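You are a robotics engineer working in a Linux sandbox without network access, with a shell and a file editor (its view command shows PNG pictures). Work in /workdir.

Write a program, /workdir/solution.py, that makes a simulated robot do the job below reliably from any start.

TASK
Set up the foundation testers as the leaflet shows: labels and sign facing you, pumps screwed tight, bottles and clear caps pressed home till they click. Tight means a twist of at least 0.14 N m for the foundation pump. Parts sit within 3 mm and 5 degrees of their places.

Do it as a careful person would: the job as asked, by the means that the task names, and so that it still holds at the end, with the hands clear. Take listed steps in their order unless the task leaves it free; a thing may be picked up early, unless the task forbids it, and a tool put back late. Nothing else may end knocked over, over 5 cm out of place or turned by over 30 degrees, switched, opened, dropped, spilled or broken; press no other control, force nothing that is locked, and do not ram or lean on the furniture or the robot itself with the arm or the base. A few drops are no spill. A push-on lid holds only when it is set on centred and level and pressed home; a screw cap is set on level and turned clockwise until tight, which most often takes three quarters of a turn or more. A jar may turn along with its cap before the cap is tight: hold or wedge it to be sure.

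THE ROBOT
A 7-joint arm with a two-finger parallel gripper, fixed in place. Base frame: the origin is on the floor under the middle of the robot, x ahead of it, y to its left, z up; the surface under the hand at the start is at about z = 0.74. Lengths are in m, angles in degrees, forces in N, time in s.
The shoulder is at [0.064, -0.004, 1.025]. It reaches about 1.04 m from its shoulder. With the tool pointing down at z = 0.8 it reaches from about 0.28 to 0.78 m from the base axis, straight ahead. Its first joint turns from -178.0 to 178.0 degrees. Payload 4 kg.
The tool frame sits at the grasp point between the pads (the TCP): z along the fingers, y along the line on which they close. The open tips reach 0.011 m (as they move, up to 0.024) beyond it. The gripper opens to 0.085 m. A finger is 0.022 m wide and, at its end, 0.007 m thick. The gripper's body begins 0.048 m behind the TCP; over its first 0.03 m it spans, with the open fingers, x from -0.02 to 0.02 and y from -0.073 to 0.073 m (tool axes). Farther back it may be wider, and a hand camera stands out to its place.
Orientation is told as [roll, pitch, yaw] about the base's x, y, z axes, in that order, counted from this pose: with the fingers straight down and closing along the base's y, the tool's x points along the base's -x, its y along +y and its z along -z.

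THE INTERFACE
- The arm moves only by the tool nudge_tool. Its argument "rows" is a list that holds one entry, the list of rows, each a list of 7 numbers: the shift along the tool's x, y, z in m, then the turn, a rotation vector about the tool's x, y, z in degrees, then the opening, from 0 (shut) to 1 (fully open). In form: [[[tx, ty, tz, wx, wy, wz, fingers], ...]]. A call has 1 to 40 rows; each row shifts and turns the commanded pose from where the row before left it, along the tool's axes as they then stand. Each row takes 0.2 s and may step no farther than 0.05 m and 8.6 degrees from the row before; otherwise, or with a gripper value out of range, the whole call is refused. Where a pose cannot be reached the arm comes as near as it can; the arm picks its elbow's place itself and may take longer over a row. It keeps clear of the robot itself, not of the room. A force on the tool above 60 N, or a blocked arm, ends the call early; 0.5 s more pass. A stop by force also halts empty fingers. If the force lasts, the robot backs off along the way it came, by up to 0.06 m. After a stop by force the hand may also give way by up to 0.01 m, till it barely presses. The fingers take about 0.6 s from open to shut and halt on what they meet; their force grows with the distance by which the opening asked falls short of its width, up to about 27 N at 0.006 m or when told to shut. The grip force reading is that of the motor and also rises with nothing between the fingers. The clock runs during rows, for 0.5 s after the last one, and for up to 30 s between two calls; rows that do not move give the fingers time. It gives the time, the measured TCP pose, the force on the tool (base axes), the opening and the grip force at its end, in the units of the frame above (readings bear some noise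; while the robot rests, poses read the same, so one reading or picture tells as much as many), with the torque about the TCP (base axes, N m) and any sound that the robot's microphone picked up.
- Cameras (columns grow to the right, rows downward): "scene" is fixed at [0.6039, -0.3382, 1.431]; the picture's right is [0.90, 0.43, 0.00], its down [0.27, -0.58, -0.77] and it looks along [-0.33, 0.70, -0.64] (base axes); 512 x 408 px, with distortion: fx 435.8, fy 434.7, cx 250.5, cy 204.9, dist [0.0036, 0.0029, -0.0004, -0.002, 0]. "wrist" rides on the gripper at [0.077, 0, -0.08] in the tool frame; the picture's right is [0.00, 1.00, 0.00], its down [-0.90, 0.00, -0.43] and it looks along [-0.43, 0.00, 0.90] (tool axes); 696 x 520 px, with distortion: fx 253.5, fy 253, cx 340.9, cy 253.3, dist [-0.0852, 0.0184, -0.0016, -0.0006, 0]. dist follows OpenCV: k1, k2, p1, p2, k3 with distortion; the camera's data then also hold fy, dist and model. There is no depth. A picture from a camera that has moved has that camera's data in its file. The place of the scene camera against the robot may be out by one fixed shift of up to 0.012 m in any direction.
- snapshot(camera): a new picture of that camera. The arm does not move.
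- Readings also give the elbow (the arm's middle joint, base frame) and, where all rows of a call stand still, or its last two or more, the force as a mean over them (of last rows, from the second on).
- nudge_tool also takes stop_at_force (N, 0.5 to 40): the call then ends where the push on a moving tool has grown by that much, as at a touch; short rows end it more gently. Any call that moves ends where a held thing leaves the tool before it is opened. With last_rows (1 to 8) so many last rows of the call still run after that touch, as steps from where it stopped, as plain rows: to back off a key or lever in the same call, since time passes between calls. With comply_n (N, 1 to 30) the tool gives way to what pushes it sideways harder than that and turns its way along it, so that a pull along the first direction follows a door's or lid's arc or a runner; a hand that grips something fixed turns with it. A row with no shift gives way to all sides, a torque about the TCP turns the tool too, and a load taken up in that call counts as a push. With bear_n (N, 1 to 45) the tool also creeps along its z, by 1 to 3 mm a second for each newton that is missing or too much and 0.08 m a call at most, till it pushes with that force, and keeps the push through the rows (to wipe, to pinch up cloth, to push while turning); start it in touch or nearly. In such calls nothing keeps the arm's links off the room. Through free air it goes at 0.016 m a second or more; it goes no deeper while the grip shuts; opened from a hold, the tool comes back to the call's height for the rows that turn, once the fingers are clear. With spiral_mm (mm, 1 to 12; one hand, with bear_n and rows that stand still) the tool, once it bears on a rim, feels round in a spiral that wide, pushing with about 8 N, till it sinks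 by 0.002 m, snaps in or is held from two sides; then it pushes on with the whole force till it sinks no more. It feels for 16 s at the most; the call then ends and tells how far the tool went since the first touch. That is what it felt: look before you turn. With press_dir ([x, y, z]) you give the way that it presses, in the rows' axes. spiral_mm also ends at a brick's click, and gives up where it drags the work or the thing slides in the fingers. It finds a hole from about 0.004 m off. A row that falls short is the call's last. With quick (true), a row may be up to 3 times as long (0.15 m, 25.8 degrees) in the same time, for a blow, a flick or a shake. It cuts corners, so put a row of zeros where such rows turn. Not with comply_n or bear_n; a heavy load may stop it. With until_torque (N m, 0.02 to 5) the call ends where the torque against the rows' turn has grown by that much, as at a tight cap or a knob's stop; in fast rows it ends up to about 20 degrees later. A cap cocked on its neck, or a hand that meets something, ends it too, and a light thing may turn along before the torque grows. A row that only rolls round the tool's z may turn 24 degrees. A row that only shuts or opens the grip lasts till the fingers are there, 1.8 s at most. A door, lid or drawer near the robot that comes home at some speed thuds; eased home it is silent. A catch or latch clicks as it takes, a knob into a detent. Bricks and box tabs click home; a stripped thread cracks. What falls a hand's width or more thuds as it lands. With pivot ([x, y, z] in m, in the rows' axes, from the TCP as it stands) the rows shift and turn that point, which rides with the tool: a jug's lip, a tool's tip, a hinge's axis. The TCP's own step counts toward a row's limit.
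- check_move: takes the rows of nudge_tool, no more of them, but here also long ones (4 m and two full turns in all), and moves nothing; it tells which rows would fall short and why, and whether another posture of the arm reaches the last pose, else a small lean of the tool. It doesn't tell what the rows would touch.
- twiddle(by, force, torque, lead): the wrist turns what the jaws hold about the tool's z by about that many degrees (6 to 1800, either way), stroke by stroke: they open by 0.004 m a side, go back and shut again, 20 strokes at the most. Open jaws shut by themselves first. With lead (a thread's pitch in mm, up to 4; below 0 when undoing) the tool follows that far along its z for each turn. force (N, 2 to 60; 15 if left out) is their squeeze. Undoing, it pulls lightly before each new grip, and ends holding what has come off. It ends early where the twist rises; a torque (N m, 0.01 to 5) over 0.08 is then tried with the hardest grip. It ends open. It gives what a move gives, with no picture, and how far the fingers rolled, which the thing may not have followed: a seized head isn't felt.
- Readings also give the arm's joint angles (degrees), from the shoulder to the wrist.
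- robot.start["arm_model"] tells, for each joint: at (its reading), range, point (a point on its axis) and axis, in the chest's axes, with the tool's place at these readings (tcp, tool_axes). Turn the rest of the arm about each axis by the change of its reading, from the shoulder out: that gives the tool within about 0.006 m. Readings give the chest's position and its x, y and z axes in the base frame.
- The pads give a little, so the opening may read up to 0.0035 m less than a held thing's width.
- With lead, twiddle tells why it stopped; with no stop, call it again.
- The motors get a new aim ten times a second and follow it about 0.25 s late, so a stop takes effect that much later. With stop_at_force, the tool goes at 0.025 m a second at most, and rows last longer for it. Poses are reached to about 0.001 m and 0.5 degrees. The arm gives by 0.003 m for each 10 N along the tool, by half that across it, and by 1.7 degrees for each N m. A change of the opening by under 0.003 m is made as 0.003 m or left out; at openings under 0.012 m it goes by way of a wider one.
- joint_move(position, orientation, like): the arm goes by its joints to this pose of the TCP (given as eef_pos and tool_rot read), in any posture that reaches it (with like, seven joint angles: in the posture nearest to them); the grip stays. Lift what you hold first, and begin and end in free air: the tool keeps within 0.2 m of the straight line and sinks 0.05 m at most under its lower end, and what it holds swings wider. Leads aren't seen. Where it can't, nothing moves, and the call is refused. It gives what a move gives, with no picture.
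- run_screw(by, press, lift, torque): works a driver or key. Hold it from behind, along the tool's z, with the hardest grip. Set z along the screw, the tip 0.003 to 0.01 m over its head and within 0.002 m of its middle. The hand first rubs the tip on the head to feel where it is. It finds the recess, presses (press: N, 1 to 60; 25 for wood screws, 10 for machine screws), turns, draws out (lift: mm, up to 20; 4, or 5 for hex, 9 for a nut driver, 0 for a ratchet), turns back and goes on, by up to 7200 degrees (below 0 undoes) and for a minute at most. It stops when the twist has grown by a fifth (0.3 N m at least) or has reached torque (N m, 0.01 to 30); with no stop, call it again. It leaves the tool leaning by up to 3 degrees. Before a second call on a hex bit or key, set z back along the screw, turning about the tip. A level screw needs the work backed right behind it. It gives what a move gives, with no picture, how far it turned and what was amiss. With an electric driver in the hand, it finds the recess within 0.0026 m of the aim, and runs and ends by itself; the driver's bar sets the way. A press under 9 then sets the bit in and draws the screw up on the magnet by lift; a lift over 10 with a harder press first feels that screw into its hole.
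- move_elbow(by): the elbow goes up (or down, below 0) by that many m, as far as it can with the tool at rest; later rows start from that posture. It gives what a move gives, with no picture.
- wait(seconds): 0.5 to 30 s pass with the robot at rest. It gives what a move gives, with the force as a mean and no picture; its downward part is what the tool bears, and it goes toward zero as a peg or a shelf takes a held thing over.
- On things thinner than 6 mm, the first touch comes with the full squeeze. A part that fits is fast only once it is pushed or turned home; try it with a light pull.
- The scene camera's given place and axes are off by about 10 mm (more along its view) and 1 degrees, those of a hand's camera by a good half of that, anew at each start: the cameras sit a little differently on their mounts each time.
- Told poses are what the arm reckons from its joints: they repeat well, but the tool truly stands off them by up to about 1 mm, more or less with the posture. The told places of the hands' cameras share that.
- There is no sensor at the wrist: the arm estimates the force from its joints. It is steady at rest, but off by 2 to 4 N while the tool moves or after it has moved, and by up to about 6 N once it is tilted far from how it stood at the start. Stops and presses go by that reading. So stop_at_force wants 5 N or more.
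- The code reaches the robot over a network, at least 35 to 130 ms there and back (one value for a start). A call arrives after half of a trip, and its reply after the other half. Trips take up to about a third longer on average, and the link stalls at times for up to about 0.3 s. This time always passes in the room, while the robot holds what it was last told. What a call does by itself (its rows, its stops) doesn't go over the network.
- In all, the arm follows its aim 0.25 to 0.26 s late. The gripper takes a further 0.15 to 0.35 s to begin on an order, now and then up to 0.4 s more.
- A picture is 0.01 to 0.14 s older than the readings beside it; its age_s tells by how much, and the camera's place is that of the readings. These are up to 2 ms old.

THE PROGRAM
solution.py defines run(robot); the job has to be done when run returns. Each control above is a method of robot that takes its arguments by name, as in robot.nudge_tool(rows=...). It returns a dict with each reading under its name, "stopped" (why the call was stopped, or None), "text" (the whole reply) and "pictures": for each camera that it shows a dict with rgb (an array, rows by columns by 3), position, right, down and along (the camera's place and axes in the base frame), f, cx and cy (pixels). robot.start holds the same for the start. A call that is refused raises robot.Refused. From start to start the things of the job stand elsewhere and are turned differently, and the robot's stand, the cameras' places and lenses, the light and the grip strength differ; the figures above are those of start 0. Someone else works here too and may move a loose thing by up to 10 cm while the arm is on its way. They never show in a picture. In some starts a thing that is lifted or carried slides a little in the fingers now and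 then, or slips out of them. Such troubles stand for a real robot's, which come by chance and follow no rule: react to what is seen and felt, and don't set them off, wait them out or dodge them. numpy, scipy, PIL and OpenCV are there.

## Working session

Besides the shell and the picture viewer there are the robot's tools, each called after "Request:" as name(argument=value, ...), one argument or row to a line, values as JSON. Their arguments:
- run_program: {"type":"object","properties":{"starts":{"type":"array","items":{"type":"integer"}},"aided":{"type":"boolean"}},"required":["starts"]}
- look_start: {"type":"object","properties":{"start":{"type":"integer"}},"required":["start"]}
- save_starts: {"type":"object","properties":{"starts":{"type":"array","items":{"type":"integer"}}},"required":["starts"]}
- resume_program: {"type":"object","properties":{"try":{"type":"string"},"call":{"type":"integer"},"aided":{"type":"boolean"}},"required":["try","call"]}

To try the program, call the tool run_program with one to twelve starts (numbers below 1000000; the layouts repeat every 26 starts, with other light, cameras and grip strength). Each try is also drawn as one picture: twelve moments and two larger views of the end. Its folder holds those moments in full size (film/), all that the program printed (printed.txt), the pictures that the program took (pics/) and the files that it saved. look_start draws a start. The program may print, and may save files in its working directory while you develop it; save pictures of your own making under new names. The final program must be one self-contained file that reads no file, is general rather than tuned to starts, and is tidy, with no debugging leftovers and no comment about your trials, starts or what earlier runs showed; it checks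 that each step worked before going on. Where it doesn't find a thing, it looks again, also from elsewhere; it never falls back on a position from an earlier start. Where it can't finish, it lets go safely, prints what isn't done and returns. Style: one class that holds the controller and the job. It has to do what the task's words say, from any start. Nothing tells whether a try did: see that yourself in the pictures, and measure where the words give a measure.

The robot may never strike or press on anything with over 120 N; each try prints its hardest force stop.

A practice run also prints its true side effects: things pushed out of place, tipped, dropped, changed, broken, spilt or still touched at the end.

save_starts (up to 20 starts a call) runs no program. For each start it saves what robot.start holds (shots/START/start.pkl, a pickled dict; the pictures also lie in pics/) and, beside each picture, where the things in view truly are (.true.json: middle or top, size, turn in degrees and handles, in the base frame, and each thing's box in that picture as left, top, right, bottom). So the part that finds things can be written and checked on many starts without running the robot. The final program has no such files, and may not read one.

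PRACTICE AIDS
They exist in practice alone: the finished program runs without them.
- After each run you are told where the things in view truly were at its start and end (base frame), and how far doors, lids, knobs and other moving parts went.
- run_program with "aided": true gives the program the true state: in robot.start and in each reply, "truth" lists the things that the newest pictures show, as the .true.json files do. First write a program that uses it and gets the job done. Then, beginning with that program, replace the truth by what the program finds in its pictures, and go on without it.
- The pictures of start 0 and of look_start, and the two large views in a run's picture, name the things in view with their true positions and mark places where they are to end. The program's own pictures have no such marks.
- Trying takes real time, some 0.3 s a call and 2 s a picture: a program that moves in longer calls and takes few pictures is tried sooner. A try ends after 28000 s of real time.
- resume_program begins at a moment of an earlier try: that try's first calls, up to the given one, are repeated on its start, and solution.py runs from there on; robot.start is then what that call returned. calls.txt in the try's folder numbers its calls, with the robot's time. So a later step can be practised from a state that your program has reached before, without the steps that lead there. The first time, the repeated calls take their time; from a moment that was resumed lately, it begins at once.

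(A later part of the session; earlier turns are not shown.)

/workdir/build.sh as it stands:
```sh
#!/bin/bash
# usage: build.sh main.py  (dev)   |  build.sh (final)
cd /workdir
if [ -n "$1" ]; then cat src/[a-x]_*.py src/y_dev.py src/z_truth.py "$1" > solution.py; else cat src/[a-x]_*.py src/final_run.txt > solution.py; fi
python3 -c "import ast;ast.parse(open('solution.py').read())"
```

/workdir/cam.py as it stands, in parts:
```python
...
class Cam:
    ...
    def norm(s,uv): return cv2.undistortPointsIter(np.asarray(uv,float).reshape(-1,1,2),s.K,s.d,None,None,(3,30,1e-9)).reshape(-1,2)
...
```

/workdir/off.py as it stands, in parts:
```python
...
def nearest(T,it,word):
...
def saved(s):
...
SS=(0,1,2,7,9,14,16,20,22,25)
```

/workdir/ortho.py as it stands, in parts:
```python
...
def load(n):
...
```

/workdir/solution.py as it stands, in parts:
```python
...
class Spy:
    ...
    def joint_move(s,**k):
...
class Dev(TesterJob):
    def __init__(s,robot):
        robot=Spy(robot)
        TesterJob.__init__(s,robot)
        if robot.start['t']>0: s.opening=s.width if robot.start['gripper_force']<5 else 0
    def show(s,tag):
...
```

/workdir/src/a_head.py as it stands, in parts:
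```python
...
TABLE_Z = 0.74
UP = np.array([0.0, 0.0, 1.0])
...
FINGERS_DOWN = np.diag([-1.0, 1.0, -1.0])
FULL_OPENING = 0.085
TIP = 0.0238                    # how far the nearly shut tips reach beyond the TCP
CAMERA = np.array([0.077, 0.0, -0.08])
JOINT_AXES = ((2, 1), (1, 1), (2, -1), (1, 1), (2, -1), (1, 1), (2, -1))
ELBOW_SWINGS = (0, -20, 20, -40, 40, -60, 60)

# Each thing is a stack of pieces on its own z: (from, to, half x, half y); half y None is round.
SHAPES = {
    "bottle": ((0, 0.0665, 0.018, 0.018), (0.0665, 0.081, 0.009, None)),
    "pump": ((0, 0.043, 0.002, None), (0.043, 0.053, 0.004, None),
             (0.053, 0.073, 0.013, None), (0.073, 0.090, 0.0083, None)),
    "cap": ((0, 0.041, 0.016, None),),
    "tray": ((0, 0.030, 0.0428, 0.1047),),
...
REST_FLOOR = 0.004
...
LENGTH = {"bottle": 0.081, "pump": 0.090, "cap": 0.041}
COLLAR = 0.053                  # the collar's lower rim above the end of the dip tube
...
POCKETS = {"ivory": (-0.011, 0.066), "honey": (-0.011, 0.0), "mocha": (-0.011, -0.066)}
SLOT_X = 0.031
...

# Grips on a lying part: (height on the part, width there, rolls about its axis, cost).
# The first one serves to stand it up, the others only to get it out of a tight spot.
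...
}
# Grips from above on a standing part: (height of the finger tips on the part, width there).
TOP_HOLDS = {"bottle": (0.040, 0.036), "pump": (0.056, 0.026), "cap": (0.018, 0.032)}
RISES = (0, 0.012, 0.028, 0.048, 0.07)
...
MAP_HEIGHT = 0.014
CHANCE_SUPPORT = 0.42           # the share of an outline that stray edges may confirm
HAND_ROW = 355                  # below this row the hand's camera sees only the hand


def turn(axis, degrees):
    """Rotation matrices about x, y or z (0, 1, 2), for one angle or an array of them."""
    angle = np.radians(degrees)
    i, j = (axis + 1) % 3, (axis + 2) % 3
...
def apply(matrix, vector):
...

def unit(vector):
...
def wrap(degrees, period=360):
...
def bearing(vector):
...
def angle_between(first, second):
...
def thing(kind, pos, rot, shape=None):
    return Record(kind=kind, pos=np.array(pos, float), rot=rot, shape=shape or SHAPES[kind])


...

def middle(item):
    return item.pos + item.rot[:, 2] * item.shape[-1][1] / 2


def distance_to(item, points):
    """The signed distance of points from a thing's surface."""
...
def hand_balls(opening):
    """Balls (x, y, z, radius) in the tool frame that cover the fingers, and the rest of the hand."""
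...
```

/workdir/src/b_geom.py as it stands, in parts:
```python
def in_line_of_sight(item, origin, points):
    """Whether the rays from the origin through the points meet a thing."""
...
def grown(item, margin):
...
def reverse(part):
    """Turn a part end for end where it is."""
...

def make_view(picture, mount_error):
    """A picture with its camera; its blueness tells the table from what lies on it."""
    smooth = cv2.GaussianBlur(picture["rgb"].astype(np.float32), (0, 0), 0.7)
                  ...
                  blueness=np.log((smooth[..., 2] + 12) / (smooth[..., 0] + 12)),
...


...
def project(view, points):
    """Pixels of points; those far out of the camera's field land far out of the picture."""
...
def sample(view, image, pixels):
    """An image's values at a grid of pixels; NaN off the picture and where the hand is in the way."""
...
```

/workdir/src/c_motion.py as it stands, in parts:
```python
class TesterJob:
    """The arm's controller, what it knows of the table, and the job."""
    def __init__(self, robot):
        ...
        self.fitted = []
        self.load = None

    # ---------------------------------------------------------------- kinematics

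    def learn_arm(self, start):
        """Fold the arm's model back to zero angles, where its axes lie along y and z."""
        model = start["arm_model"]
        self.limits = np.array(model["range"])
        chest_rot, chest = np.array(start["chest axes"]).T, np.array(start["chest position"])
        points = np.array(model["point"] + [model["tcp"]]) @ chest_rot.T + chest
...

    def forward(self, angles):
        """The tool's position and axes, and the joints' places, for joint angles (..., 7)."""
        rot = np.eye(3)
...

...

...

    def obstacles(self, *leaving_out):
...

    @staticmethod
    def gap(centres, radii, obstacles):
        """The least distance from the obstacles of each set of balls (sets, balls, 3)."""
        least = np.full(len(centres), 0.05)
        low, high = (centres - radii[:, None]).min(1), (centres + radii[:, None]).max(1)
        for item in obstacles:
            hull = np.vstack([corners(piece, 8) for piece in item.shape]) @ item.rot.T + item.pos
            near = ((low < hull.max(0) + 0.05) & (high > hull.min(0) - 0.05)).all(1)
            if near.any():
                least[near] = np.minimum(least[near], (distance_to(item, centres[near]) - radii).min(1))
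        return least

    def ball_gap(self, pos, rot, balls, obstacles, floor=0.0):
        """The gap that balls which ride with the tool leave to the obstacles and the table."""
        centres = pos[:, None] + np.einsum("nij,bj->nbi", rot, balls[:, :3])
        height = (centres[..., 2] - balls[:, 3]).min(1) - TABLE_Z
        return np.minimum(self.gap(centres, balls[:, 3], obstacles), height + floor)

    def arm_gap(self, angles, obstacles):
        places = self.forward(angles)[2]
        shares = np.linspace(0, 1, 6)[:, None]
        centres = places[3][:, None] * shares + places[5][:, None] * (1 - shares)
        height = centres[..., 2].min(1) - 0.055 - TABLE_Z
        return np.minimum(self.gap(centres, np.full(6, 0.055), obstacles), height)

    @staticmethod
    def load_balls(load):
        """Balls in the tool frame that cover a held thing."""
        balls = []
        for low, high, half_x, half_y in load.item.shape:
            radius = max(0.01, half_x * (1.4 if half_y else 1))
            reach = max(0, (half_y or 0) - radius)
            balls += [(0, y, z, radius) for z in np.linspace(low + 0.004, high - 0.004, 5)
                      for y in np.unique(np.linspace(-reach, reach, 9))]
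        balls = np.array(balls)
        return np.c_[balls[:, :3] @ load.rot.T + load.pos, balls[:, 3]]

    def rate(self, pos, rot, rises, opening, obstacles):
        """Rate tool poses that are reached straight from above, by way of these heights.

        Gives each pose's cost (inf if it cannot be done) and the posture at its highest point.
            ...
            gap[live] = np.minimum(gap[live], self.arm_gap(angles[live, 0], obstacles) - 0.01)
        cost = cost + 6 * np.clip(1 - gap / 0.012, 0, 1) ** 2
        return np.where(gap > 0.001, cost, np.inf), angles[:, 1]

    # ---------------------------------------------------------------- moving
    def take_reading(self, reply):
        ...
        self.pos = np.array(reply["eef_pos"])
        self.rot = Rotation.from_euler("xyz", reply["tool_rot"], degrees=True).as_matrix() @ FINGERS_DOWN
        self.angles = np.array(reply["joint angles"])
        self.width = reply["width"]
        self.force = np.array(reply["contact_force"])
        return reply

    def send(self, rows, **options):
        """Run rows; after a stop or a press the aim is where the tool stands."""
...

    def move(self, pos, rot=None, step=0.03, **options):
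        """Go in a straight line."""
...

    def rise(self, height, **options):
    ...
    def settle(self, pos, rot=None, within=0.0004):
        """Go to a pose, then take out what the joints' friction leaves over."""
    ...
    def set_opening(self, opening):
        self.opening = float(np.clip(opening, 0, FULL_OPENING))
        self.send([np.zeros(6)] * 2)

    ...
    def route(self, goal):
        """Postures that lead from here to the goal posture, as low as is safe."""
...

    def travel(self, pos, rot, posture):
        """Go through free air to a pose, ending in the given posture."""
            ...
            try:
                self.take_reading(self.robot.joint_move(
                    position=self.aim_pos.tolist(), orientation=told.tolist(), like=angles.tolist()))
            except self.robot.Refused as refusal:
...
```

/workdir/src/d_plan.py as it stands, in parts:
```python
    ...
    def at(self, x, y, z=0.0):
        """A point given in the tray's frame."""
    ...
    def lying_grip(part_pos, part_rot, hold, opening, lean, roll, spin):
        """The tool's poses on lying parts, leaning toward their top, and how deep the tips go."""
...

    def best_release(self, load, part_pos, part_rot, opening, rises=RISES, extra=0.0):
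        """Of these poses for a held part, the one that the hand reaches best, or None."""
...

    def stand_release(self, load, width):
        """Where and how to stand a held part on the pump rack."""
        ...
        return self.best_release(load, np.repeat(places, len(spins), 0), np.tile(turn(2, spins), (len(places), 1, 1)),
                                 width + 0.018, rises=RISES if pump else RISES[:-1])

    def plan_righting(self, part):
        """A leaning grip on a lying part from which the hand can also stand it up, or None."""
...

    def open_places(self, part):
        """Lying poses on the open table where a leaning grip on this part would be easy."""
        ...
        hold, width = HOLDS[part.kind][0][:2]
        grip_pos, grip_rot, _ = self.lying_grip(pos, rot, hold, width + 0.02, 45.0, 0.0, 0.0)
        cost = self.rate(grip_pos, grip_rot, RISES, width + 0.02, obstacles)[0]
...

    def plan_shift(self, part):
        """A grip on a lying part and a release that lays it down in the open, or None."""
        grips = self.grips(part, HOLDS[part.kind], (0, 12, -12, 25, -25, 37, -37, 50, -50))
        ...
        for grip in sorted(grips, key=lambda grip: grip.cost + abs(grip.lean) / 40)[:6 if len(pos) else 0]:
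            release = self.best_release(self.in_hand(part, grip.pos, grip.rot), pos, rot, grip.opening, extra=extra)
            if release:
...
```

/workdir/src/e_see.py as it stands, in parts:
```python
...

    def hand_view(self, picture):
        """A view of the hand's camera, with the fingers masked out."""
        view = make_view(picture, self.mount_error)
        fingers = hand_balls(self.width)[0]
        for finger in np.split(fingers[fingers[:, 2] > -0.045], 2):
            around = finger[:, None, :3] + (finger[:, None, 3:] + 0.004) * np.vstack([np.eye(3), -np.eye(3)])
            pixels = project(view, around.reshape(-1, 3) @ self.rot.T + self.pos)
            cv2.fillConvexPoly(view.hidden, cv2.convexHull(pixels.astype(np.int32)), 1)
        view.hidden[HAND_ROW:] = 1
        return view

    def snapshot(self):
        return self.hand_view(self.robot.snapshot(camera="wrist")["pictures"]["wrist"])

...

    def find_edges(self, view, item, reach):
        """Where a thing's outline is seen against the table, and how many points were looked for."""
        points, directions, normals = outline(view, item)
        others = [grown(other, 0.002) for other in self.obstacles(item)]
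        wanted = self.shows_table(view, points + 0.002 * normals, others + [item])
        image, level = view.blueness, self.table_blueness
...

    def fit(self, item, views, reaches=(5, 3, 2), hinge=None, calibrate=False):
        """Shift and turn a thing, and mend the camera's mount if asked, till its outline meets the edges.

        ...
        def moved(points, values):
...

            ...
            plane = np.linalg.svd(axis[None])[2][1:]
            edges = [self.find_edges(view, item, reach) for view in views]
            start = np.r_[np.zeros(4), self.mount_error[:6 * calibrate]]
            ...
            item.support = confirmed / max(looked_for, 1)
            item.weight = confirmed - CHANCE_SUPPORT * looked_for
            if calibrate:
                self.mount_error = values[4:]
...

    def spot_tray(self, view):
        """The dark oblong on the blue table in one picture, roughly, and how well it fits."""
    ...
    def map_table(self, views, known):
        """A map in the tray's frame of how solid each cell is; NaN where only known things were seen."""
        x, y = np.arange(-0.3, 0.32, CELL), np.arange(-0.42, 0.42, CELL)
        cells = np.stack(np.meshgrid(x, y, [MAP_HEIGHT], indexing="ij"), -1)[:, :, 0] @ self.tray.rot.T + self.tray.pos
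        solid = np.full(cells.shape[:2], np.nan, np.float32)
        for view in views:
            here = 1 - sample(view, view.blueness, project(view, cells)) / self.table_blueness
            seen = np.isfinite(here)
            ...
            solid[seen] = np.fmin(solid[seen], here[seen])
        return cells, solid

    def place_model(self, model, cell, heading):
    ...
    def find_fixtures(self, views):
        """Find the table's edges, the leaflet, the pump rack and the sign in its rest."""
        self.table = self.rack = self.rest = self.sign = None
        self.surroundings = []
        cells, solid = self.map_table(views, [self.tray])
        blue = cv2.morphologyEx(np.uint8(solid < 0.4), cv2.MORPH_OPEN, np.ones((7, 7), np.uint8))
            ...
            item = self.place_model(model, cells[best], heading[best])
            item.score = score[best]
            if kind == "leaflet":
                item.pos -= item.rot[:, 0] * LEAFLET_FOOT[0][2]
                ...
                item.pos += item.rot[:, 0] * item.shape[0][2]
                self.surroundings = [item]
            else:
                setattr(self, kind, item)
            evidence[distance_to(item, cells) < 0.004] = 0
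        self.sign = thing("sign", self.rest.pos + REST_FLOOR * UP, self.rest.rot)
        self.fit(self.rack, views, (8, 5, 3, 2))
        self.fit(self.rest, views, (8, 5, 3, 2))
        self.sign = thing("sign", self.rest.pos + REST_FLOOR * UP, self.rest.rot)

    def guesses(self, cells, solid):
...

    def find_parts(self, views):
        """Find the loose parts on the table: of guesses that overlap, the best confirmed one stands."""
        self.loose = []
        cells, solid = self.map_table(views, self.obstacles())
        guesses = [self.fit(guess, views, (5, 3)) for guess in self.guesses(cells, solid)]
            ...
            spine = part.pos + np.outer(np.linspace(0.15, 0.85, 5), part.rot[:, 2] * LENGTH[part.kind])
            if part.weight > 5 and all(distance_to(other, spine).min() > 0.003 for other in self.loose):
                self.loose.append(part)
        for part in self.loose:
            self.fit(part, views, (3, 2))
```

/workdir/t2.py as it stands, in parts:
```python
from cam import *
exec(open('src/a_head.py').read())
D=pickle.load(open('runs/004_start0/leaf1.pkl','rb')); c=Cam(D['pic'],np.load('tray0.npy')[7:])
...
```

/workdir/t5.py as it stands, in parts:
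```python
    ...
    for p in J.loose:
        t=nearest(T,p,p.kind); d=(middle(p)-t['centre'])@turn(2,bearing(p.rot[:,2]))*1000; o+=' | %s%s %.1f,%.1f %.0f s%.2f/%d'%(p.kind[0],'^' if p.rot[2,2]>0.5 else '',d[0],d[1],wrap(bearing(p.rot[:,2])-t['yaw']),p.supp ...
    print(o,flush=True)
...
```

```bash
cd /workdir && grep -h -E "^(near|bear|twiddle|   dz)" runs/015*/printed.txt | cut -c1-330 | tail -12; grep -h -E "^(twiddle 0.1[04])" runs/016*/printed.txt | cut -c1-330; grep -h -E "^(touch|bear|   dz)" runs/018*/printed.txt | cut -c1-250 | tail -16; tail -16 runs/019*/printed.txt | cut -c1-200; python3 -c "
import pickle
d=pickle.load(open('runs/016_start0/tw30.pkl','rb')); print(d['truth'][:3])"
```

```text
   dz [-0.4378 -0.1011 -0.2669]
near t 111.3 [0.5912 0.1959 0.8381] [ -1  48  -2  88 -47  54 -59] F [0.1, 1.6, -1.2] T [0.06, 0.14, 0.2] w 0.0252 26.9 []
   dz [ 0.2091  0.43   -1.01  ]
near t 129.7 [0.4032 0.3545 0.8615] [ 46  36   0  92   0  52 -46] F [0.5, -0.6, 0.3] T [0.22, 0.1, 0.1] w 0.026 27.1 []
bear t 131.3 [0.403  0.3546 0.8542] [ 46  36   0  93   0  51 -46] F [0.8, 1.0, 0.3] T [0.07, 0.15, 0.01] w 0.026 26.9 ['mean force: [0.44, 0.43, 0.17]']
   dz [-0.2954  0.2573 -1.6   ]
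bear t 132.9 [0.403  0.3539 0.8505] [ 46  37   0  93   0  50 -46] F [-0.5, -0.4, 3.8] T [0.0, 0.12, 0.06] w 0.026 27.3 ['mean force: [-0.01, 0.07, 1.95]']
   dz [-0.2954 -0.4427 -5.3   ]
twiddle t 192.9 [0.4025 0.3541 0.8456] [ 47  37   1  93   0  50 -46] F [0.2, 0.6, 0.5] T [0.18, -0.13, 0.0] w 0.0392 0.0 ['mean force: [0.13, 0.63, 0.58]', 'fingers rolled: 720.0', 'strokes: 6']
   dz [ -0.7954  -0.2427 -10.2   ] [0.5, 0.2, -179.9]
twiddle t 220.1 [0.403  0.3541 0.8443] [ 47  37   2  93  -2  50 -47] F [0.2, -0.6, 0.8] T [0.29, 0.07, -0.11] w 0.0396 0.1 ['mean force: [0.1, -0.47, 0.94]', 'fingers rolled: 173.0', 'strokes: 4', 'stopped: the twist at the wrist rose to the torque asked for']
   dz [ -0.2954  -0.2427 -11.5   ] [0.3, 0.0, 177.0]
twiddle 0.10 t 219.2 [0.4026 0.3542 0.8444] [ 45  37  -2  94   2  49 -33] F [0.2, -0.1, 0.5] T [0.37, 0.18, 0.04] w 0.0392 0.0 ['mean force: [0.15, -0.12, 0.46]', 'fingers rolled: 161.0', 'strokes: 4', 'stopped: the twist at the wrist rose to the torque asked for']
twiddle 0.14 t 231.3 [0.4027 0.3543 0.8445] [ 45  37  -1  94   2  49 -36] F [-0.7, -0.6, 0.5] T [0.3, -0.17, 0.07] w 0.0388 0.0 ['mean force: [-0.67, -0.54, 0.42]', 'fingers rolled: 2.0', 'strokes: 2', 'stopped: the twist at the wrist rose to the torque asked for']
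touch t 300.5 [0.5136 0.1428 0.8398] [38 55  0 76 34 82 36] F [-0.2, 0.4, 4.5] T [0.4, 0.06, 0.03] w 0.0324 26.9 ["stopped in row 7: the force on the tool changed by as much as was asked; the commanded pose now lies on the row's line, as far along as
   dz [0.4909 0.5836 0.6927]
touch t 322.1 [0.4031 0.3544 0.8756] [45 35 -1 91  0 54 14] F [-0.2, -0.2, 1.6] T [0.37, -0.05, 0.03] w 0.0312 27.0 ["stopped in row 11: the force on the tool changed by as much as was asked; the commanded pose now lies on the row's line, as far alon
   dz [-0.1954  0.0573 19.3   ]
bear5 t 323.7 [0.4031 0.3544 0.8755] [45 35 -1 91  0 54 14] F [-0.6, -0.7, 4.9] T [0.31, 0.0, 0.03] w 0.0312 26.2 ['mean force: [-0.55, -0.55, 4.41]']
   dz [-0.1954  0.0573 19.2   ]
bear8 t 325.3 [0.4029 0.354  0.8714] [45 35 -1 92  0 53 14] F [-2.6, -1.1, -0.4] T [0.28, -0.05, 0.01] w 0.0312 26.4 ['mean force: [-1.2, -1.04, 5.96]']
   dz [-0.3954 -0.3427 15.1   ]
bear11 t 326.9 [0.4031 0.354  0.8591] [45 36 -1 92  1 52 14] F [-2.8, -2.8, 5.3] T [0.11, 0.08, -0.09] w 0.0312 26.7 ['mean force: [-2.95, -2.03, 2.87]']
   dz [-0.1954 -0.3427  2.8   ]
bear14 t 328.5 [0.4031 0.3541 0.8589] [45 36 -1 92  1 52 14] F [-4.7, -4.8, 14.7] T [0.05, 0.16, -0.08] w 0.0312 26.9 ['mean force: [-4.34, -4.45, 12.84]']
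   dz [-0.1954 -0.2427  2.6   ]
bear17 t 330.1 [0.4031 0.3541 0.8589] [45 36 -1 92  1 52 14] F [-5.6, -5.7, 18.3] T [0.02, 0.16, -0.08] w 0.0312 26.7 ['mean force: [-5.16, -5.3, 16.61]']
   dz [-0.1954 -0.2427  2.6   ]
bear20 t 331.8 [0.4022 0.3538 0.8581] [45 36 -1 93  1 51 14] F [-6.4, -6.2, 18.1] T [0.09, 0.07, 0.03] w 0.0312 26.2 ['mean force: [-6.01, -6.06, 18.98]', 'heard: snap']
   dz [-1.0954 -0.5427  1.8   ]
1 0 d [  0.6823  -0.3163 -19.6   ] [ 0.3 -0.3  0.5] [ 0.0317 -0.0007  0.09  ] -45.0 1 [0.75, 0.91]
2 0 d [ 2.3793 -0.4577  0.    ] [-0.1  0.4  1. ] [ 0.0331 -0.0007  0.11  ] -45.0 0 [0.77, 0.93]
3 0 d [3.44   0.1787 0.2   ] [-0.7  1.3  1. ] [ 0.0345 -0.0007  0.11  ] -45.0 0 [0.77, 0.93]
-1 0 d [ -1.2976   0.2494 -19.8   ] [-1.1  0.7  0.5] [ 0.0296 -0.      0.09  ] -45.0 0 [0.75, 0.91]
-2 0 d [ -1.5805   0.2494 -19.9   ] [0.6 0.6 1.3] [ 0.0296 -0.      0.09  ] -45.0 0 [0.75, 0.91]
-3 0 d [ -2.8533  -0.3163 -19.7   ] [1.9 0.7 1.1] [ 0.0289 -0.0007  0.09  ] -45.0 1 [0.75, 0.91]
0 1 d [  0.258    0.3908 -19.8   ] [-0.2  0.2  0.5] [ 0.031 -0.     0.09 ] -45.0 0 [0.75, 0.91]
0 2 d [-0.0249  1.5222 -2.1   ] [ 1.6 -0.3 -0.1] [0.0303 0.0007 0.108 ] -45.0 0 [0.767, 0.928]
0 3 d [ 0.6823  3.5021 -0.2   ] [ 1.5 -0.6 -0.2] [0.0317 0.0035 0.11  ] -45.0 0 [0.769, 0.93]
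0 -1 d [  0.1166  -1.3062 -19.2   ] [-0.4  1.4  1.4] [ 0.031  -0.0014  0.09  ] -45.0 0 [0.75, 0.911]
0 -2 d [ -0.3784  -1.6598 -19.3   ] [-1.5  2.7  2.2] [ 0.031  -0.0014  0.091 ] -45.0 0 [0.75, 0.911]
0 -3 d [-0.0249 -2.8619 -0.1   ] [0.4 0.1 1.1] [ 0.031  -0.0029  0.11  ] -45.0 0 [0.77, 0.93]
0 0 d [ -0.4491  -0.1749 -19.4   ] [ 1.   0.5 -0.1] [ 0.031 -0.     0.09 ] -45.0 0 [0.75, 0.911]
in t 185.5 [0.433  0.3842 0.9214] [ 47  36   3  79  -2  65 -89] F [-0.6, -0.1, 0.5] T [-0.14, -0.04, -0.01] w 0.0028 21.9 ["stopped in row 6: the force on the tool changed by as much as was asked; the
    s_in {'name': 'tester sign', 'centre': [0.433, 0.384, 0.847], 'yaw': -45.0, 'tilt': 0, 'foot_top_z': [0.767, 0.928]}
    s_end {'name': 'tester sign', 'centre': [0.435, 0.385, 0.83], 'yaw': -45.0, 'tilt': 3, 'foot_top_z': [0.75, 0.91]}
[{'name': 'tester sign', 'centre': [0.312, 0.602, 0.824], 'size': [0.16, 0.003, 0.16], 'yaw': -45.0, 'tilt': 1, 'foot_top_z': [0.744, 0.904]}, {'name': 'square ivory bottle', 'centre': [0.203, 0.49, 0.758], 'size': [0.036, 0.036, 0.081], 'yaw': -69.0, 'tilt': 90, 'foot_top_z': [0.74, 0.776]}, {'name': 'foundation pump', 'centre': [0.403, 0.354, 0.807], 'size': [0.026, 0.026, 0.09], 'yaw': 120.0, 'tilt': 0, 'foot_top_z': [0.762, 0.852]}]
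```

```bash
cd /workdir && cat > t9.py <<'E'
from off import *
A={}
for s in SS:
    J,V,T=saved(s); o=''
    for p in sorted([p for p in J.loose if p.kind=='bottle' and p.support>0.6],key=lambda p:nearest(T,p,'bottle')['name']):
        C=[]
        for v in V:
            tab=np.median(v.rgb[::4,::4][v.blueness[::4,::4]>0.75*J.table_blueness],0)
            for k in range(4):
                R=p.rot@turn(2,90.*k); z,y=np.meshgrid(np.linspace(0.012,0.055,8),np.linspace(-0.011,0.011,5)); P=np.stack([0*y+0.018,y,z],-1)@R.T+p.pos
                if unit(v.pos-P.mean((0,1)))@R[:,0]>0.3 and not any(in_line_of_sight(o_,P.mean((0,1)),v.pos[None]).any() for o_ in J.obstacles(p)):
                    c=sample(v,v.rgb,project(v,P))
                    if np.isfinite(c).all(): C.append(np.log(np.median(c.reshape(-1,3),0)/tab))
        C=np.array(C); f=np.c_[C[:,1],C[:,0]-C[:,1],C[:,1]-C[:,2]]; m=np.median(f,0); n=nearest(T,p,'bottle')['name'].split()[1]
        o+=' %s %d %s'%(n,len(C),np.round(m,2)); A.setdefault(n,[]).append(m)
    print(s,np.round(tab),o)
for n in A: print(n,np.mean(A[n],0),np.std(A[n],0))
E
python3 t9.py
```

```text
0 [125. 143. 171.]  honey 10 [0.21 0.34 0.39] ivory 7 [0.54 0.16 0.27] mocha 7 [0.1  0.43 0.44]
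1 [142. 168. 204.]  honey 10 [0.44 0.34 0.49] ivory 8 [0.61 0.26 0.38] mocha 8 [0.03 0.42 0.36]
2 [117. 137. 172.]  honey 9 [0.42 0.4  0.52] ivory 8 [0.57 0.26 0.32] mocha 9 [-0.06  0.48  0.38]
7 [141. 157. 192.]  honey 5 [0.5  0.29 0.52] ivory 7 [0.37 0.17 0.26] mocha 13 [-0.02  0.5   0.63]
9 [136. 151. 180.]  honey 10 [0.08 0.33 0.33] ivory 2 [0.29 0.23 0.29] mocha 9 [-0.03  0.5   0.59]
14 [117. 140. 173.]  honey 17 [0.47 0.38 0.49] ivory 7 [0.57 0.23 0.35] mocha 8 [0.08 0.35 0.28]
16 [131. 156. 192.]  honey 6 [0.49 0.25 0.41] ivory 7 [0.38 0.2  0.22] mocha 10 [-0.04  0.41  0.39]
20 [107. 124. 158.]  honey 9 [0.45 0.39 0.58] ivory 6 [0.64 0.22 0.35] mocha 6 [-0.01  0.47  0.53]
22 [141. 168. 202.]  honey 8 [0.02 0.39 0.32] ivory 10 [0.46 0.22 0.28] mocha 6 [0.03 0.5  0.6 ]
25 [143. 161. 190.]  honey 7 [0.47 0.35 0.54] ivory 9 [-0.14  0.29  0.27] mocha 6 [-0.01  0.48  0.57]
honey [0.3555 0.3467 0.459 ] [0.1706 0.0447 0.0863]
ivory [0.4271 0.2246 0.2999] [0.2195 0.0397 0.0463]
mocha [0.008  0.4524 0.4759] [0.0493 0.0473 0.1161]
```

```bash
cd /workdir && sed -i 's/if unit(v.pos-P.mean((0,1)))@R\[:,0\]>0.3 and/if R[2,0]>0.5 and/; s/m=np.median(f,0)/q=np.percentile(C,20,axis=0); m=np.array([q[1],q[0]-q[1],q[1]-q[2]])/' t9.py && python3 t9.py
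```

```text
0 [125. 143. 171.]  honey 5 [0.51 0.2  0.49] ivory 4 [0.55 0.15 0.29] mocha 5 [0.07 0.48 0.52]
1 [142. 168. 204.]  honey 7 [0.43 0.24 0.48] ivory 6 [0.59 0.23 0.37] mocha 5 [0.03 0.49 0.63]
2 [117. 137. 172.]  honey 7 [0.41 0.36 0.58] ivory 5 [0.58 0.2  0.36] mocha 5 [-0.05  0.52  0.61]
7 [141. 157. 192.]  honey 5 [0.44 0.26 0.46] ivory 4 [0.38 0.13 0.22] mocha 10 [-0.03  0.52  0.65]
9 [136. 151. 180.]  honey 5 [0.49 0.14 0.37] ivory 1 [0.55 0.16 0.27] mocha 7 [-0.03  0.5   0.59]
14 [117. 140. 173.]  honey 9 [0.49 0.25 0.53] ivory 5 [0.57 0.19 0.31] mocha 5 [0.15 0.41 0.5 ]
16 [131. 156. 192.]  honey 5 [0.46 0.18 0.48] ivory 4 [0.45 0.18 0.21] mocha 6 [-0.03  0.54  0.64]
20 [107. 124. 158.]  honey 7 [0.43 0.41 0.61] ivory 4 [0.64 0.21 0.39] mocha 5 [-0.06  0.54  0.64]
22 [141. 168. 202.]  honey 4 [0.45 0.28 0.51] ivory 6 [0.5  0.18 0.19] mocha 4 [0.03 0.53 0.65]
25 [143. 161. 190.]  honey 5 [0.46 0.28 0.54] ivory 4 [0.51 0.15 0.23] mocha 5 [-0.02  0.5   0.6 ]
honey [0.4569 0.2608 0.5042] [0.0307 0.0775 0.0638]
ivory [0.531  0.1769 0.2835] [0.0728 0.0308 0.0679]
mocha [0.0066 0.503  0.6035] [0.0628 0.0361 0.0503]
```

```bash
cd /workdir && python3 - <<'E'
import re
s=open('src/a_head.py').read()
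s=s.replace('''CAMERA = np.array([0.077, 0.0, -0.08])
''','''CAMERA = np.array([0.077, 0.0, -0.08])
CAMERA_AXES = np.array([(0, 1, 0), (-0.9, 0, -0.43), (-0.43, 0, 0.9)]).T
STILL = np.zeros(6)
''')
a=s.index('# Grips on a lying part'); b=s.index('# Grips from above')
s=s[:a]+'''# Where a part's lower end sits above the table when it is home; a pump's, when it meets the thread.
SEATS = {"bottle": 0.008, "pump": 0.030, "cap": 0.076, "sign": 0.010}
THREAD_DEPTH = 0.008
THREAD_PITCH_MM = 3

# Grips on a lying part: (height on the part, width there, rolls about its axis, spin of the hand, cost).
# The first one serves to stand it up, the others only to get it out of a tight spot.
HOLDS = {
    "bottle": ((0.050, 0.036, (0,), 0, 0), (0.033, 0.036, (0, 8, -8), 0, 0), (0.014, 0.036, (0, 8, -8), 0, 1),
               (0.080, 0.018, (0, 15, -15, 28, -28), 0, 3)),
    "pump": ((0.065, 0.026, (0, 10, -10), 0, 0), (0.063, 0.026, (0, 18, -18), 0, 0),
             (0.028, 0.004, (0, 15, -15, 28, -28), 0, 3), (0.086, 0.019, (0, 12, -12, 22, -22), 0, 4)),
    "cap": ((0.026, 0.032, (0, 10, -10), 0, 0), (0.020, 0.032, (0, 12, -12, 22, -22), 0, 0),
            (0.0205, 0.041, (0, 15, -15, 30, -30), 90, 2)),
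}
'''+s[b:]
s=s.replace('''CHANCE_SUPPORT =''','''TONES = {"ivory": 0.0, "honey": -0.55, "mocha": -1.2}
CHANCE_SUPPORT =''')
s=s.replace('''only the hand
''','''only the hand
# Places of the camera in the tray's frame, and which way it faces: over the table, and near the tray.
HIGH_VIEWS = ((0.02, 0, 0.36, 0), (0.06, 0.2, 0.33, 45), (-0.08, 0.28, 0.32, 90), (0, 0.02, 0.31, 100),
              (-0.1, 0, 0.32, 0), (0.06, -0.2, 0.32, -45), (-0.08, -0.28, 0.32, -90), (0, -0.02, 0.31, -100))
LOW_VIEWS = ((0, -0.02, 0.19, -100), (0.01, 0, 0.18, 0), (0, 0.02, 0.19, 100))
''')
s=s.replace('''def middle(item):''','''def pointing_down(heading):
    """The axes of a tool that points down with its camera toward this heading."""
    return turn(2, np.add(heading, 180)) @ FINGERS_DOWN


def stands(part):
    return abs(part.rot[2, 2]) > 0.5


def upright(part):
    return part.rot[2, 2] > 0.5


def middle(item):''')
s=s.replace('''return Record(kind=kind, pos=np.array(pos, float), rot=rot, shape=shape or SHAPES[kind])''',
'''return Record(kind=kind, pos=np.array(pos, float), rot=rot, shape=shape or SHAPES[kind],
                  doubt=None, tones=[], shade=None, label_found=False, way_known=False)''')
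open('src/a_head.py','w').write(s.rstrip('\n')+'\n')

s=open('src/b_geom.py').read()
s='\n\n'+s.lstrip('\n')
open('src/b_geom.py','w').write(s.rstrip('\n')+'\n\n')

s=open('src/c_motion.py').read()
s=s.replace('''        self.load = None

''','''        self.load = None
        self.home = {"bottle": [], "pump": [], "cap": [], "sign": []}
        self.setbacks = 0
        self.chance = np.random.default_rng(0)

''',1)
s=s.replace('''        cost = cost + 6 * np.clip(1 - gap / 0.012, 0, 1) ** 2
''','''        cost = cost + 6 * np.clip(1 - gap / 0.012, 0, 1) ** 2
        cost += 0.5 * self.setbacks * self.chance.random(len(pos))      # so that a new try differs
''')
a=s.index('    def send(self'); b=s.index('    def move(self')
s=s[:a]+'''    def hold_here(self):
        self.aim_pos, self.aim_rot = self.pos.copy(), self.rot.copy()

    def send(self, rows, **options):
        """Run rows; after a stop or a press the aim is where the tool stands."""
        rows = [[float(value) for value in row] + [self.opening / FULL_OPENING] for row in rows]
        for first in range(0, len(rows), 40):
            reply = self.take_reading(self.robot.nudge_tool(rows=[rows[first:first + 40]], **options))
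            if reply["stopped"] or "bear_n" in options:
                self.hold_here()
                break
        self.check_hold()
        return reply

    def check_hold(self):
        if self.load and self.width < 0.4 * self.load.width:
            item, self.load = self.load.item, None
            self.forget(item)
            raise RuntimeError(f"the {item.kind} slipped out of the fingers")

    def forget(self, item):
        self.loose = [other for other in self.loose if other is not item]

'''+s[b:]
s=s.replace('self.send([np.zeros(6)] * 2)','self.send([STILL] * 2)')
a=s.index('    def travel(self')
s=s[:a]+'''    def swing(self, pos, rot, posture):
        """One leg by the joints; where the robot will not plan it, the tool is led along that way."""
        told = Rotation.from_matrix(rot @ FINGERS_DOWN).as_euler("xyz", degrees=True)
        try:
            self.take_reading(self.robot.joint_move(
                position=pos.tolist(), orientation=told.tolist(), like=posture.tolist()))
            self.aim_pos, self.aim_rot = pos, rot
        except self.robot.Refused:
            way = np.linspace(self.angles, posture, 2 + int(np.abs(posture - self.angles).max() / 20))
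            for pose in [*zip(*self.forward(way[1:-1])[:2]), (pos, rot)]:
                if self.move(*pose)["stopped"]:
                    break
        if self.reply["stopped"]:
            self.hold_here()
        self.check_hold()
        if np.linalg.norm(self.pos - pos) > 0.008 or angle_between(self.rot, rot) > 3:
            raise RuntimeError("the arm did not get where it was sent")

    def travel(self, pos, rot, posture):
        """Go through free air to a pose, ending in the given posture."""
        stops = self.route(posture)
        while stops is None:
            if self.pos[2] > TABLE_Z + 0.25 or self.rise(0.04, stop_at_force=20)["stopped"] \\
                    or self.aim_pos[2] - self.pos[2] > 0.01:
                raise RuntimeError("no clear way for the arm")
            stops = self.route(posture)
        legs = []
        for a, b in zip(stops, stops[1:]):
            count = int(np.ceil(max(np.abs(b - a)[:6].max() / 40, abs(b[6] - a[6]) / 120, 0.01)))
            legs += list(np.linspace(a, b, count + 1)[1:])
        for angles in legs[:-1]:
            self.swing(*self.forward(angles)[:2], angles)
        self.swing(pos, rot, posture)
'''
open('src/c_motion.py','w').write(s)

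s=open('src/d_plan.py').read()
a=s.index('    @staticmethod\n    def lying_grip'); b=s.index('    def best_release')
s=s[:a]+'''    @staticmethod
    def side_grip(part_pos, part_rot, hold, opening, lean, roll, spin):
        """The tool's poses at the side of parts, leaning toward their top, and how deep the tips go."""
        rot = part_rot @ turn(1, -90) @ turn(0, roll) @ turn(1, lean) @ turn(2, spin) @ FINGERS_DOWN
        point = part_pos + part_rot[..., 2] * hold
        corner = 0.011 * np.abs(rot[..., 2, 0]) + (opening / 2 + 0.008) * np.abs(rot[..., 2, 1])
        depth = np.minimum((point[..., 2] - TABLE_Z - 0.0025 - corner) / -rot[..., 2, 2], 0.012)
        return point + (depth - TIP)[..., None] * rot[..., 2], rot, depth

    @staticmethod
    def in_hand(part, pos, rot, width, roll=0.0):
        """Where a part sits in the frame of a tool at this pose."""
        return Record(item=part, pos=rot.T @ (part.pos - pos), rot=rot.T @ part.rot @ turn(2, roll), width=width)

    def grips(self, part, holds, leans):
        """The ways to take a part that lies or stands on its head, best first."""
        found = []
        obstacles = self.obstacles()
        for (hold, width, rolls, across, extra), slack in product(holds, (0.02, 0.011, 0.006)):
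            if stands(part):
                rolls, leans, across = range(0, 360, 90 if part.kind == "bottle" else 30), (-37, -45, -55), 0
            angles = product((0,) if across else leans, rolls, (across, across + 180))
            lean, roll, spin = np.array(list(angles), float).T
            opening = max(width + slack, 0.013)
            pos, rot, depth = self.side_grip(part.pos, part.rot, hold, opening, lean, roll, spin)
            cost, postures = self.rate(pos, rot, RISES, opening, obstacles)
            shut = self.ball_gap(pos, rot, hand_balls(width)[0], [part], floor=1.0)
            cost += extra + np.abs(roll) / 12 * (not stands(part)) + np.clip(0.006 - depth, 0, 1) * 300
            for i in np.flatnonzero(np.isfinite(cost) & (depth > 0.0025) & (shut > -0.002)):
                found.append(Record(cost=cost[i], pos=pos[i], rot=rot[i], posture=postures[i], opening=opening,
                                    lean=lean[i], load=self.in_hand(part, pos[i], rot[i], width, roll[i] * stands(part))))
        return sorted(found, key=lambda grip: grip.cost)

    def rated_grips(self, part, pos, rot, width, extra):
        """Those of these grips that can be done, each with its handiest opening."""
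        openings = width + np.array([0.02, 0.011, 0.006])
        costs, postures = zip(*(self.rate(pos, rot, RISES, opening, self.obstacles()) for opening in openings))
        return [Record(cost=costs[best][i] + extra[i], pos=pos[i], rot=rot[i], posture=postures[best][i],
                       opening=openings[best], load=self.in_hand(part, pos[i], rot[i], width))
                for i, best in enumerate(np.argmin(costs, 0)) if np.isfinite(costs[best][i])]

    def top_grips(self, part):
        """The ways to take an upright part from above; shutting along its doubtful way centres it."""
        height, width = TOP_HOLDS[part.kind]
        rot = pointing_down(bearing(part.rot[:, 0]) + np.arange(0, 360, 90 if part.kind == "bottle" else 15))
        extra = np.zeros(len(rot)) if part.doubt is None else 3 * np.abs(rot[..., 0] @ part.doubt)
        return self.rated_grips(part, np.tile(part.pos + (height + TIP) * UP, (len(rot), 1)), rot, width, extra)

    def sign_grips(self):
        """The ways to take the sign by its upper edge."""
        side, lean, heading = np.array(list(product((0, -0.025, 0.025, -0.05, 0.05), range(-45, 46, 15), (90, -90)))).T
        rot = self.sign.rot @ turn(0, lean) @ pointing_down(heading)
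        pads = self.sign.pos + np.outer(side, self.sign.rot[:, 1]) + (SHAPES["sign"][0][1] - 0.018) * UP
        return self.rated_grips(self.sign, pads + (0.012 - TIP) * rot[..., 2], rot, 0.003,
                                40 * np.abs(side) + np.abs(lean) / 30)

'''+s[b:]
s=s.replace('def stand_release(self, load, width):','def stand_release(self, load):').replace('width + 0.018, rises=RISES if pump else RISES[:-1])','load.width + 0.018, rises=RISES if pump else RISES[:-1])')
a=s.index('    def plan_righting'); b=s.index('    def open_places')
s=s[:a]+'''    def home_release(self, load, shade):
        """How to bring a held part to its place in the tray; for a pump, with room to turn the hand."""
        kind = load.item.kind
        place = self.at(*((SLOT_X, 0) if kind == "sign" else POCKETS[shade]), SEATS[kind])
        rot = self.tray.rot @ turn(2, np.arange(0, 360, 360 if kind in ("bottle", "sign") else 15))
        extra = 0.0
        if kind == "pump":
            pos = np.tile(place - rot[0] @ load.rot.T @ load.pos - THREAD_DEPTH * UP, (len(rot), 1))
            gaps = self.ball_gap(pos, rot @ load.rot.T, hand_balls(0)[1], self.obstacles(load.item))
            tightest = np.min([np.roll(gaps, step) for step in range(-8, 9)], 0)
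            extra = 300 * np.clip(0.012 - tightest, 0, 1)
        return self.best_release(load, np.tile(place, (len(rot), 1)), rot, load.width + 0.012, extra=extra)

    def plan_fitting(self, part, shade):
        """A grip on an upright part or the sign, and the release at its place, or None."""
        grips = sorted(self.sign_grips() if part is self.sign else self.top_grips(part), key=lambda grip: grip.cost)
        plans = [(grip, self.home_release(grip.load, shade)) for grip in grips[:20 if part is self.sign else 4]]
        return min((plan for plan in plans if plan[1]), key=lambda plan: plan[0].cost + plan[1].cost, default=None)

    def plan_righting(self, part):
        """A leaning grip on a lying part, and a release that stands it on the rack, or None."""
        plans = []
        releases = {}
        for grip in [] if stands(part) else self.grips(part, HOLDS[part.kind][:1], (30, 37, 45, 52, 60)):
            key = grip.lean, grip.load.rot[0, 2] > 0
            if key not in releases:
                releases[key] = self.stand_release(grip.load)
            if releases[key]:
                grip.cost += releases[key].cost + abs(grip.lean - 45) / 20
                plans.append(grip)
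        grip = min(plans, key=lambda grip: grip.cost, default=None)
        release = grip and self.stand_release(grip.load)
        return release and (grip, release)

'''+s[b:]
s=s.replace('self.lying_grip(pos, rot, hold','self.side_grip(pos, rot, hold')
s=s.replace('self.best_release(self.in_hand(part, grip.pos, grip.rot), pos, rot, grip.opening, extra=extra)','self.best_release(grip.load, pos, rot, grip.opening, extra=extra)')
s=s.replace('"""A grip on a lying part and a release that lays it down in the open, or None."""','"""A grip on a part and a release that lays it down in the open, or None."""')
open('src/d_plan.py','w').write(s)

s=open('src/e_see.py').read()
a=s.index('    def hand_view'); b=s.index('    def snapshot')
s=s[:a]+'''    def hand_view(self, picture):
        """A view of the hand's camera, with the fingers and what they hold masked out."""
        view = make_view(picture, self.mount_error)
        fingers = hand_balls(self.width)[0]
        masks = np.split(fingers[fingers[:, 2] > -0.045], 2) + ([self.load_balls(self.load)] if self.load else [])
        for balls in masks:
            around = balls[:, None, :3] + (balls[:, None, 3:] + 0.004) * np.vstack([np.eye(3), -np.eye(3)])
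            pixels = project(view, around.reshape(-1, 3) @ self.rot.T + self.pos)
            cv2.fillConvexPoly(view.hidden, cv2.convexHull(pixels.astype(np.int32)), 1)
        view.hidden[HAND_ROW:] = 1
        return view

'''+s[b:]
s=s.replace('''            item.weight = confirmed - CHANCE_SUPPORT * looked_for
''','''            item.weight = confirmed - CHANCE_SUPPORT * looked_for
''')
s=s.replace('''            item.score = score[best]
''','')
s=s.replace('''                self.surroundings = [item]
''','''                self.surroundings = [item, self.keep_out(0, -0.67, 0.5, 0.3, 0.2)]
''')
s=s.replace('''        self.sign = thing("sign", self.rest.pos + REST_FLOOR * UP, self.rest.rot)
        self.fit(self.rack, views, (8, 5, 3, 2))
        self.fit(self.rest, views, (8, 5, 3, 2))
        self.sign = thing("sign", self.rest.pos + REST_FLOOR * UP, self.rest.rot)
''','''        self.place_sign_model()
        self.fit(self.rack, views, (8, 5, 3, 2))
        self.fit(self.rest, views, (8, 5, 3, 2))
        self.place_sign_model()

    def place_sign_model(self):
        self.sign = thing("sign", self.rest.pos + REST_FLOOR * UP, self.rest.rot)

    def keep_out(self, x, y, half_x, half_y, height):
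        return thing("keep out", self.at(x, y), self.tray.rot, ((0, height, half_x, half_y),))
''')
a=s.index('        for part in self.loose:\n            self.fit(part, views, (3, 2))')
s=s[:a]+'''        for part in self.loose:
            self.fit(part, views, (3, 2))
            self.note_tone(part, views)

    def colours(self, view, item, points):
        """The colours on a patch of a thing's surface, or None where it is not all in sight."""
        colours = sample(view, view.rgb, project(view, points))
        ends = points[[0, 0, -1, -1], [0, -1, 0, -1]]
        hidden = any(in_line_of_sight(other, end, view.pos[None]).any()
                     for other in self.obstacles(item) if other.kind != "keep out" for end in ends)
        return None if hidden or np.isnan(colours).any() else colours + 1

    def note_tone(self, part, views):
        """Note how pale a bottle's best lit face is against the table: much blue and little yellow."""
        if part.kind != "bottle":
            return
        for view, spin in product(views, range(0, 360, 90)):
            rot = part.rot @ turn(2, spin)
            points = patch(part.pos, rot, 0.018, (-0.011, 0.011), (0.012, 0.055), 0.004)
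            seen = rot[2, 0] > -0.5 + (not stands(part)) and unit(view.pos - points[0, 0]) @ rot[:, 0] > 0.3
            colours = self.colours(view, part, points) if seen else None
            table = view.rgb[view.blueness > 0.75 * self.table_blueness][::7]
            if colours is not None and len(table):
                _, green, blue = np.log(np.median(colours, (0, 1)) / np.median(table, 0))
                part.tones.append(2 * blue - green)

    def name_shades(self):
        """Share the shades that are still wanted among the loose bottles."""
        bottles = [part for part in self.loose if part.kind == "bottle"]
        wanted = [shade for shade in POCKETS if shade not in self.home["bottle"]]
        tones = [np.percentile(part.tones, 20) if part.tones else np.nan for part in bottles]
        best = min(permutations(wanted, len(bottles)),
                   key=lambda shades: np.nansum([(TONES[shade] - tone) ** 2 for shade, tone in zip(shades, tones)]))
        for part, shade in zip(bottles, best):
            part.shade = shade

    def print_on_face(self, view, bottle, rot):
        """How much fine print there is on that face of a bottle toward which rot's x points."""
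        colours = self.colours(view, bottle, patch(bottle.pos, rot, 0.018, (-0.012, 0.012), (0.014, 0.056), 0.0005))
        if colours is None:
            return np.nan
        fine = cv2.GaussianBlur(np.log(colours.mean(2) + 10), (0, 0), 1.2)
        detail = fine - cv2.GaussianBlur(fine, (0, 0), 4)
        return np.abs(detail - detail.mean(0)).mean()

    def end_sharpness(self, view, cap, end):
        """How sharply a cap's end (0 or 1) shows from the side; the shut end is rounded off."""
        length = LENGTH["cap"]
        sight = unit(cap.pos - view.pos)
        across = unit(np.cross(sight, cap.rot[:, 2]))
        along = end * length + (1 - 2 * end) * np.arange(-0.008, 0.012, 0.00025)
        points = cap.pos + along[:, None, None] * cap.rot[:, 2] + np.linspace(-0.01, 0.01, 21)[:, None] * across
        profile = np.median(sample(view, view.blueness, project(view, points)), 1)
        return -gaussian_filter1d(profile, 2, order=1).min() / (profile[:12].mean() - profile[-12:].mean())
'''
open('src/e_see.py','w').write(s)

s=open('src/b_geom.py').read()
s=s.replace('''def make_view(''','''def patch(pos, rot, x, across, along, spacing):
    """A grid of points at a given x in a thing's frame."""
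    y, z = np.meshgrid(np.arange(*across, spacing), np.arange(*along, spacing))
    return np.stack([np.full_like(y, x), y, z], -1) @ rot.T + pos


def make_view(''')
open('src/b_geom.py','w').write(s)
E
cat > src/f_look.py <<'E'

    # ---------------------------------------------------------------- looking about

    def look(self, target, eyes, extra, subject=None, facing=None):
        """A view of a point from the handiest of these places for the camera, or None."""
        free = np.ones(len(eyes), bool)
        for item in self.obstacles(subject) if facing is None else []:
            free &= ~in_line_of_sight(item, target, eyes) | (item.kind == "keep out")
        if not free.any():
            return None
        index, heading, tilt = np.array(list(product(np.flatnonzero(free), range(0, 360, 15), range(-30, 31, 15)))).T
        rot = pointing_down(heading) @ turn(1, tilt)
        sight = apply(np.swapaxes(rot, 1, 2), target - eyes[index]) @ CAMERA_AXES
        across, down = np.degrees(np.arctan2(sight[:, :2], sight[:, 2:])).T
        extra = extra[index] + np.abs(tilt) / 20 + (across / 30) ** 2
        if facing is not None:
            extra += np.abs(wrap(heading - facing)) / 20
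        framed = np.flatnonzero((np.abs(across) < 42) & (down > -34) & (down < 4))
        pos, rot = (eyes[index] - rot @ CAMERA)[framed], rot[framed]
        cost, postures = self.rate(pos, rot, (0,), FULL_OPENING, [grown(item, 0.008) for item in self.obstacles()])
        cost += extra[framed]
        if not np.isfinite(cost).any():
            return None
        if self.opening < FULL_OPENING:
            self.set_opening(FULL_OPENING)
        self.travel(*(values[cost.argmin()] for values in (pos, rot, postures)))
        return self.snapshot()

    def look_down(self, x, y, height, facing):
        """A view of the table from a place in the tray's frame, or from one nearer or higher."""
        eye = self.at(x, y, height)
        inward, higher = np.array(list(product((0, 0.04, 0.08, 0.14), (0, 0.03, 0.07)))).T
        eyes = eye - np.outer(inward, unit(eye * (1, 1, 0))) + np.outer(higher, UP)
        facing += bearing(self.tray.rot[:, 0])
        target = eye - turn(2, facing) @ (0.2 * height, 0, height)
        return self.look(target, eyes, 30 * (inward + higher), facing=facing)

    def look_across(self, item, point, side, distances=(0.13, 0.16, 0.2, 0.25, 0.3)):
        """A view of a point on a thing from the given side, or else from above or the other side."""
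        slant, distance = np.array(list(product((25, 12, 38, 0, -15, -30), distances))).T
        ways = np.outer(np.sin(np.radians(slant)), side) + np.outer(np.cos(np.radians(slant)), UP)
        return self.look(point, point + distance[:, None] * ways, np.abs(slant - 25) / 20 + 20 * distance, item)

    def find_tray(self):
        """Find the tray roughly in the scene, then better from above."""
        for _ in range(3):
            score, self.tray = self.spot_tray(make_view(self.robot.snapshot(camera="scene")["pictures"]["scene"], STILL))
            if score < 0.15:
                score, self.tray = self.spot_tray(self.snapshot())
            if score >= 0.15:
                self.surroundings = [self.keep_out(0, 0, 0.5, 0.6, 0.18)]
                view = self.look_down(*HIGH_VIEWS[0])
                score, tray = self.spot_tray(view) if view else (0, None)
                if score >= 0.3:
                    self.tray = tray
                    self.table_blueness = np.median(view.blueness[view.blueness > 0.6 * np.percentile(view.blueness, 95)])
                    self.fit(self.tray, [view], (14, 10, 5))
                    self.surroundings = [self.keep_out(0, 0, 0.5, 0.6, 0.18), self.keep_out(0.4, 0, 0.19, 0.5, 0.3)]
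                    return
            self.move(self.aim_pos + (-0.03, -0.08, 0.05))
        raise RuntimeError("the tray was not found")

    def views_from(self, places):
        return [view for view in (self.look_down(*place) for place in places) if view]

    def views_of_blind_spots(self, views):
        """More views, of those parts of the table that the given ones show least."""
        cells, _, count = self.map_table(views, self.obstacles())
        blind = (count < 2 + self.setbacks // 2) & (distance_to(self.table, cells - MAP_HEIGHT * UP) < 0.001)
        for item in self.obstacles():
            blind &= distance_to(item, cells) > 0.008
        blind = cv2.blur(np.float32(blind), (25, 25))
        heading, slant, distance = np.array(list(product(range(0, 360, 30), (8, 20, 35, 50), (0.22, 0.28, 0.36)))).T
        ways = distance[:, None] * (turn(2, heading) @ turn(1, slant))[..., 2]
        more = []
        for _ in range(4):
            target = cells.reshape(-1, 3)[blind.argmax()]
            blind[np.linalg.norm(cells - target, axis=-1) < 0.1] = 0
            for side in (1, -1):
                more.append(self.look(target, target + ways, 5 * distance + 6 * side * (ways @ self.tray.rot[:, 1])))
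        return [view for view in more if view]

    def missing(self, kind):
        return len(POCKETS) - len(self.home[kind]) - sum(part.kind == kind for part in self.loose)

    def survey(self):
        """Look the whole table over; the first time, also learn how the camera sits on the hand."""
        first = self.table is None
        if first:
            self.find_tray()
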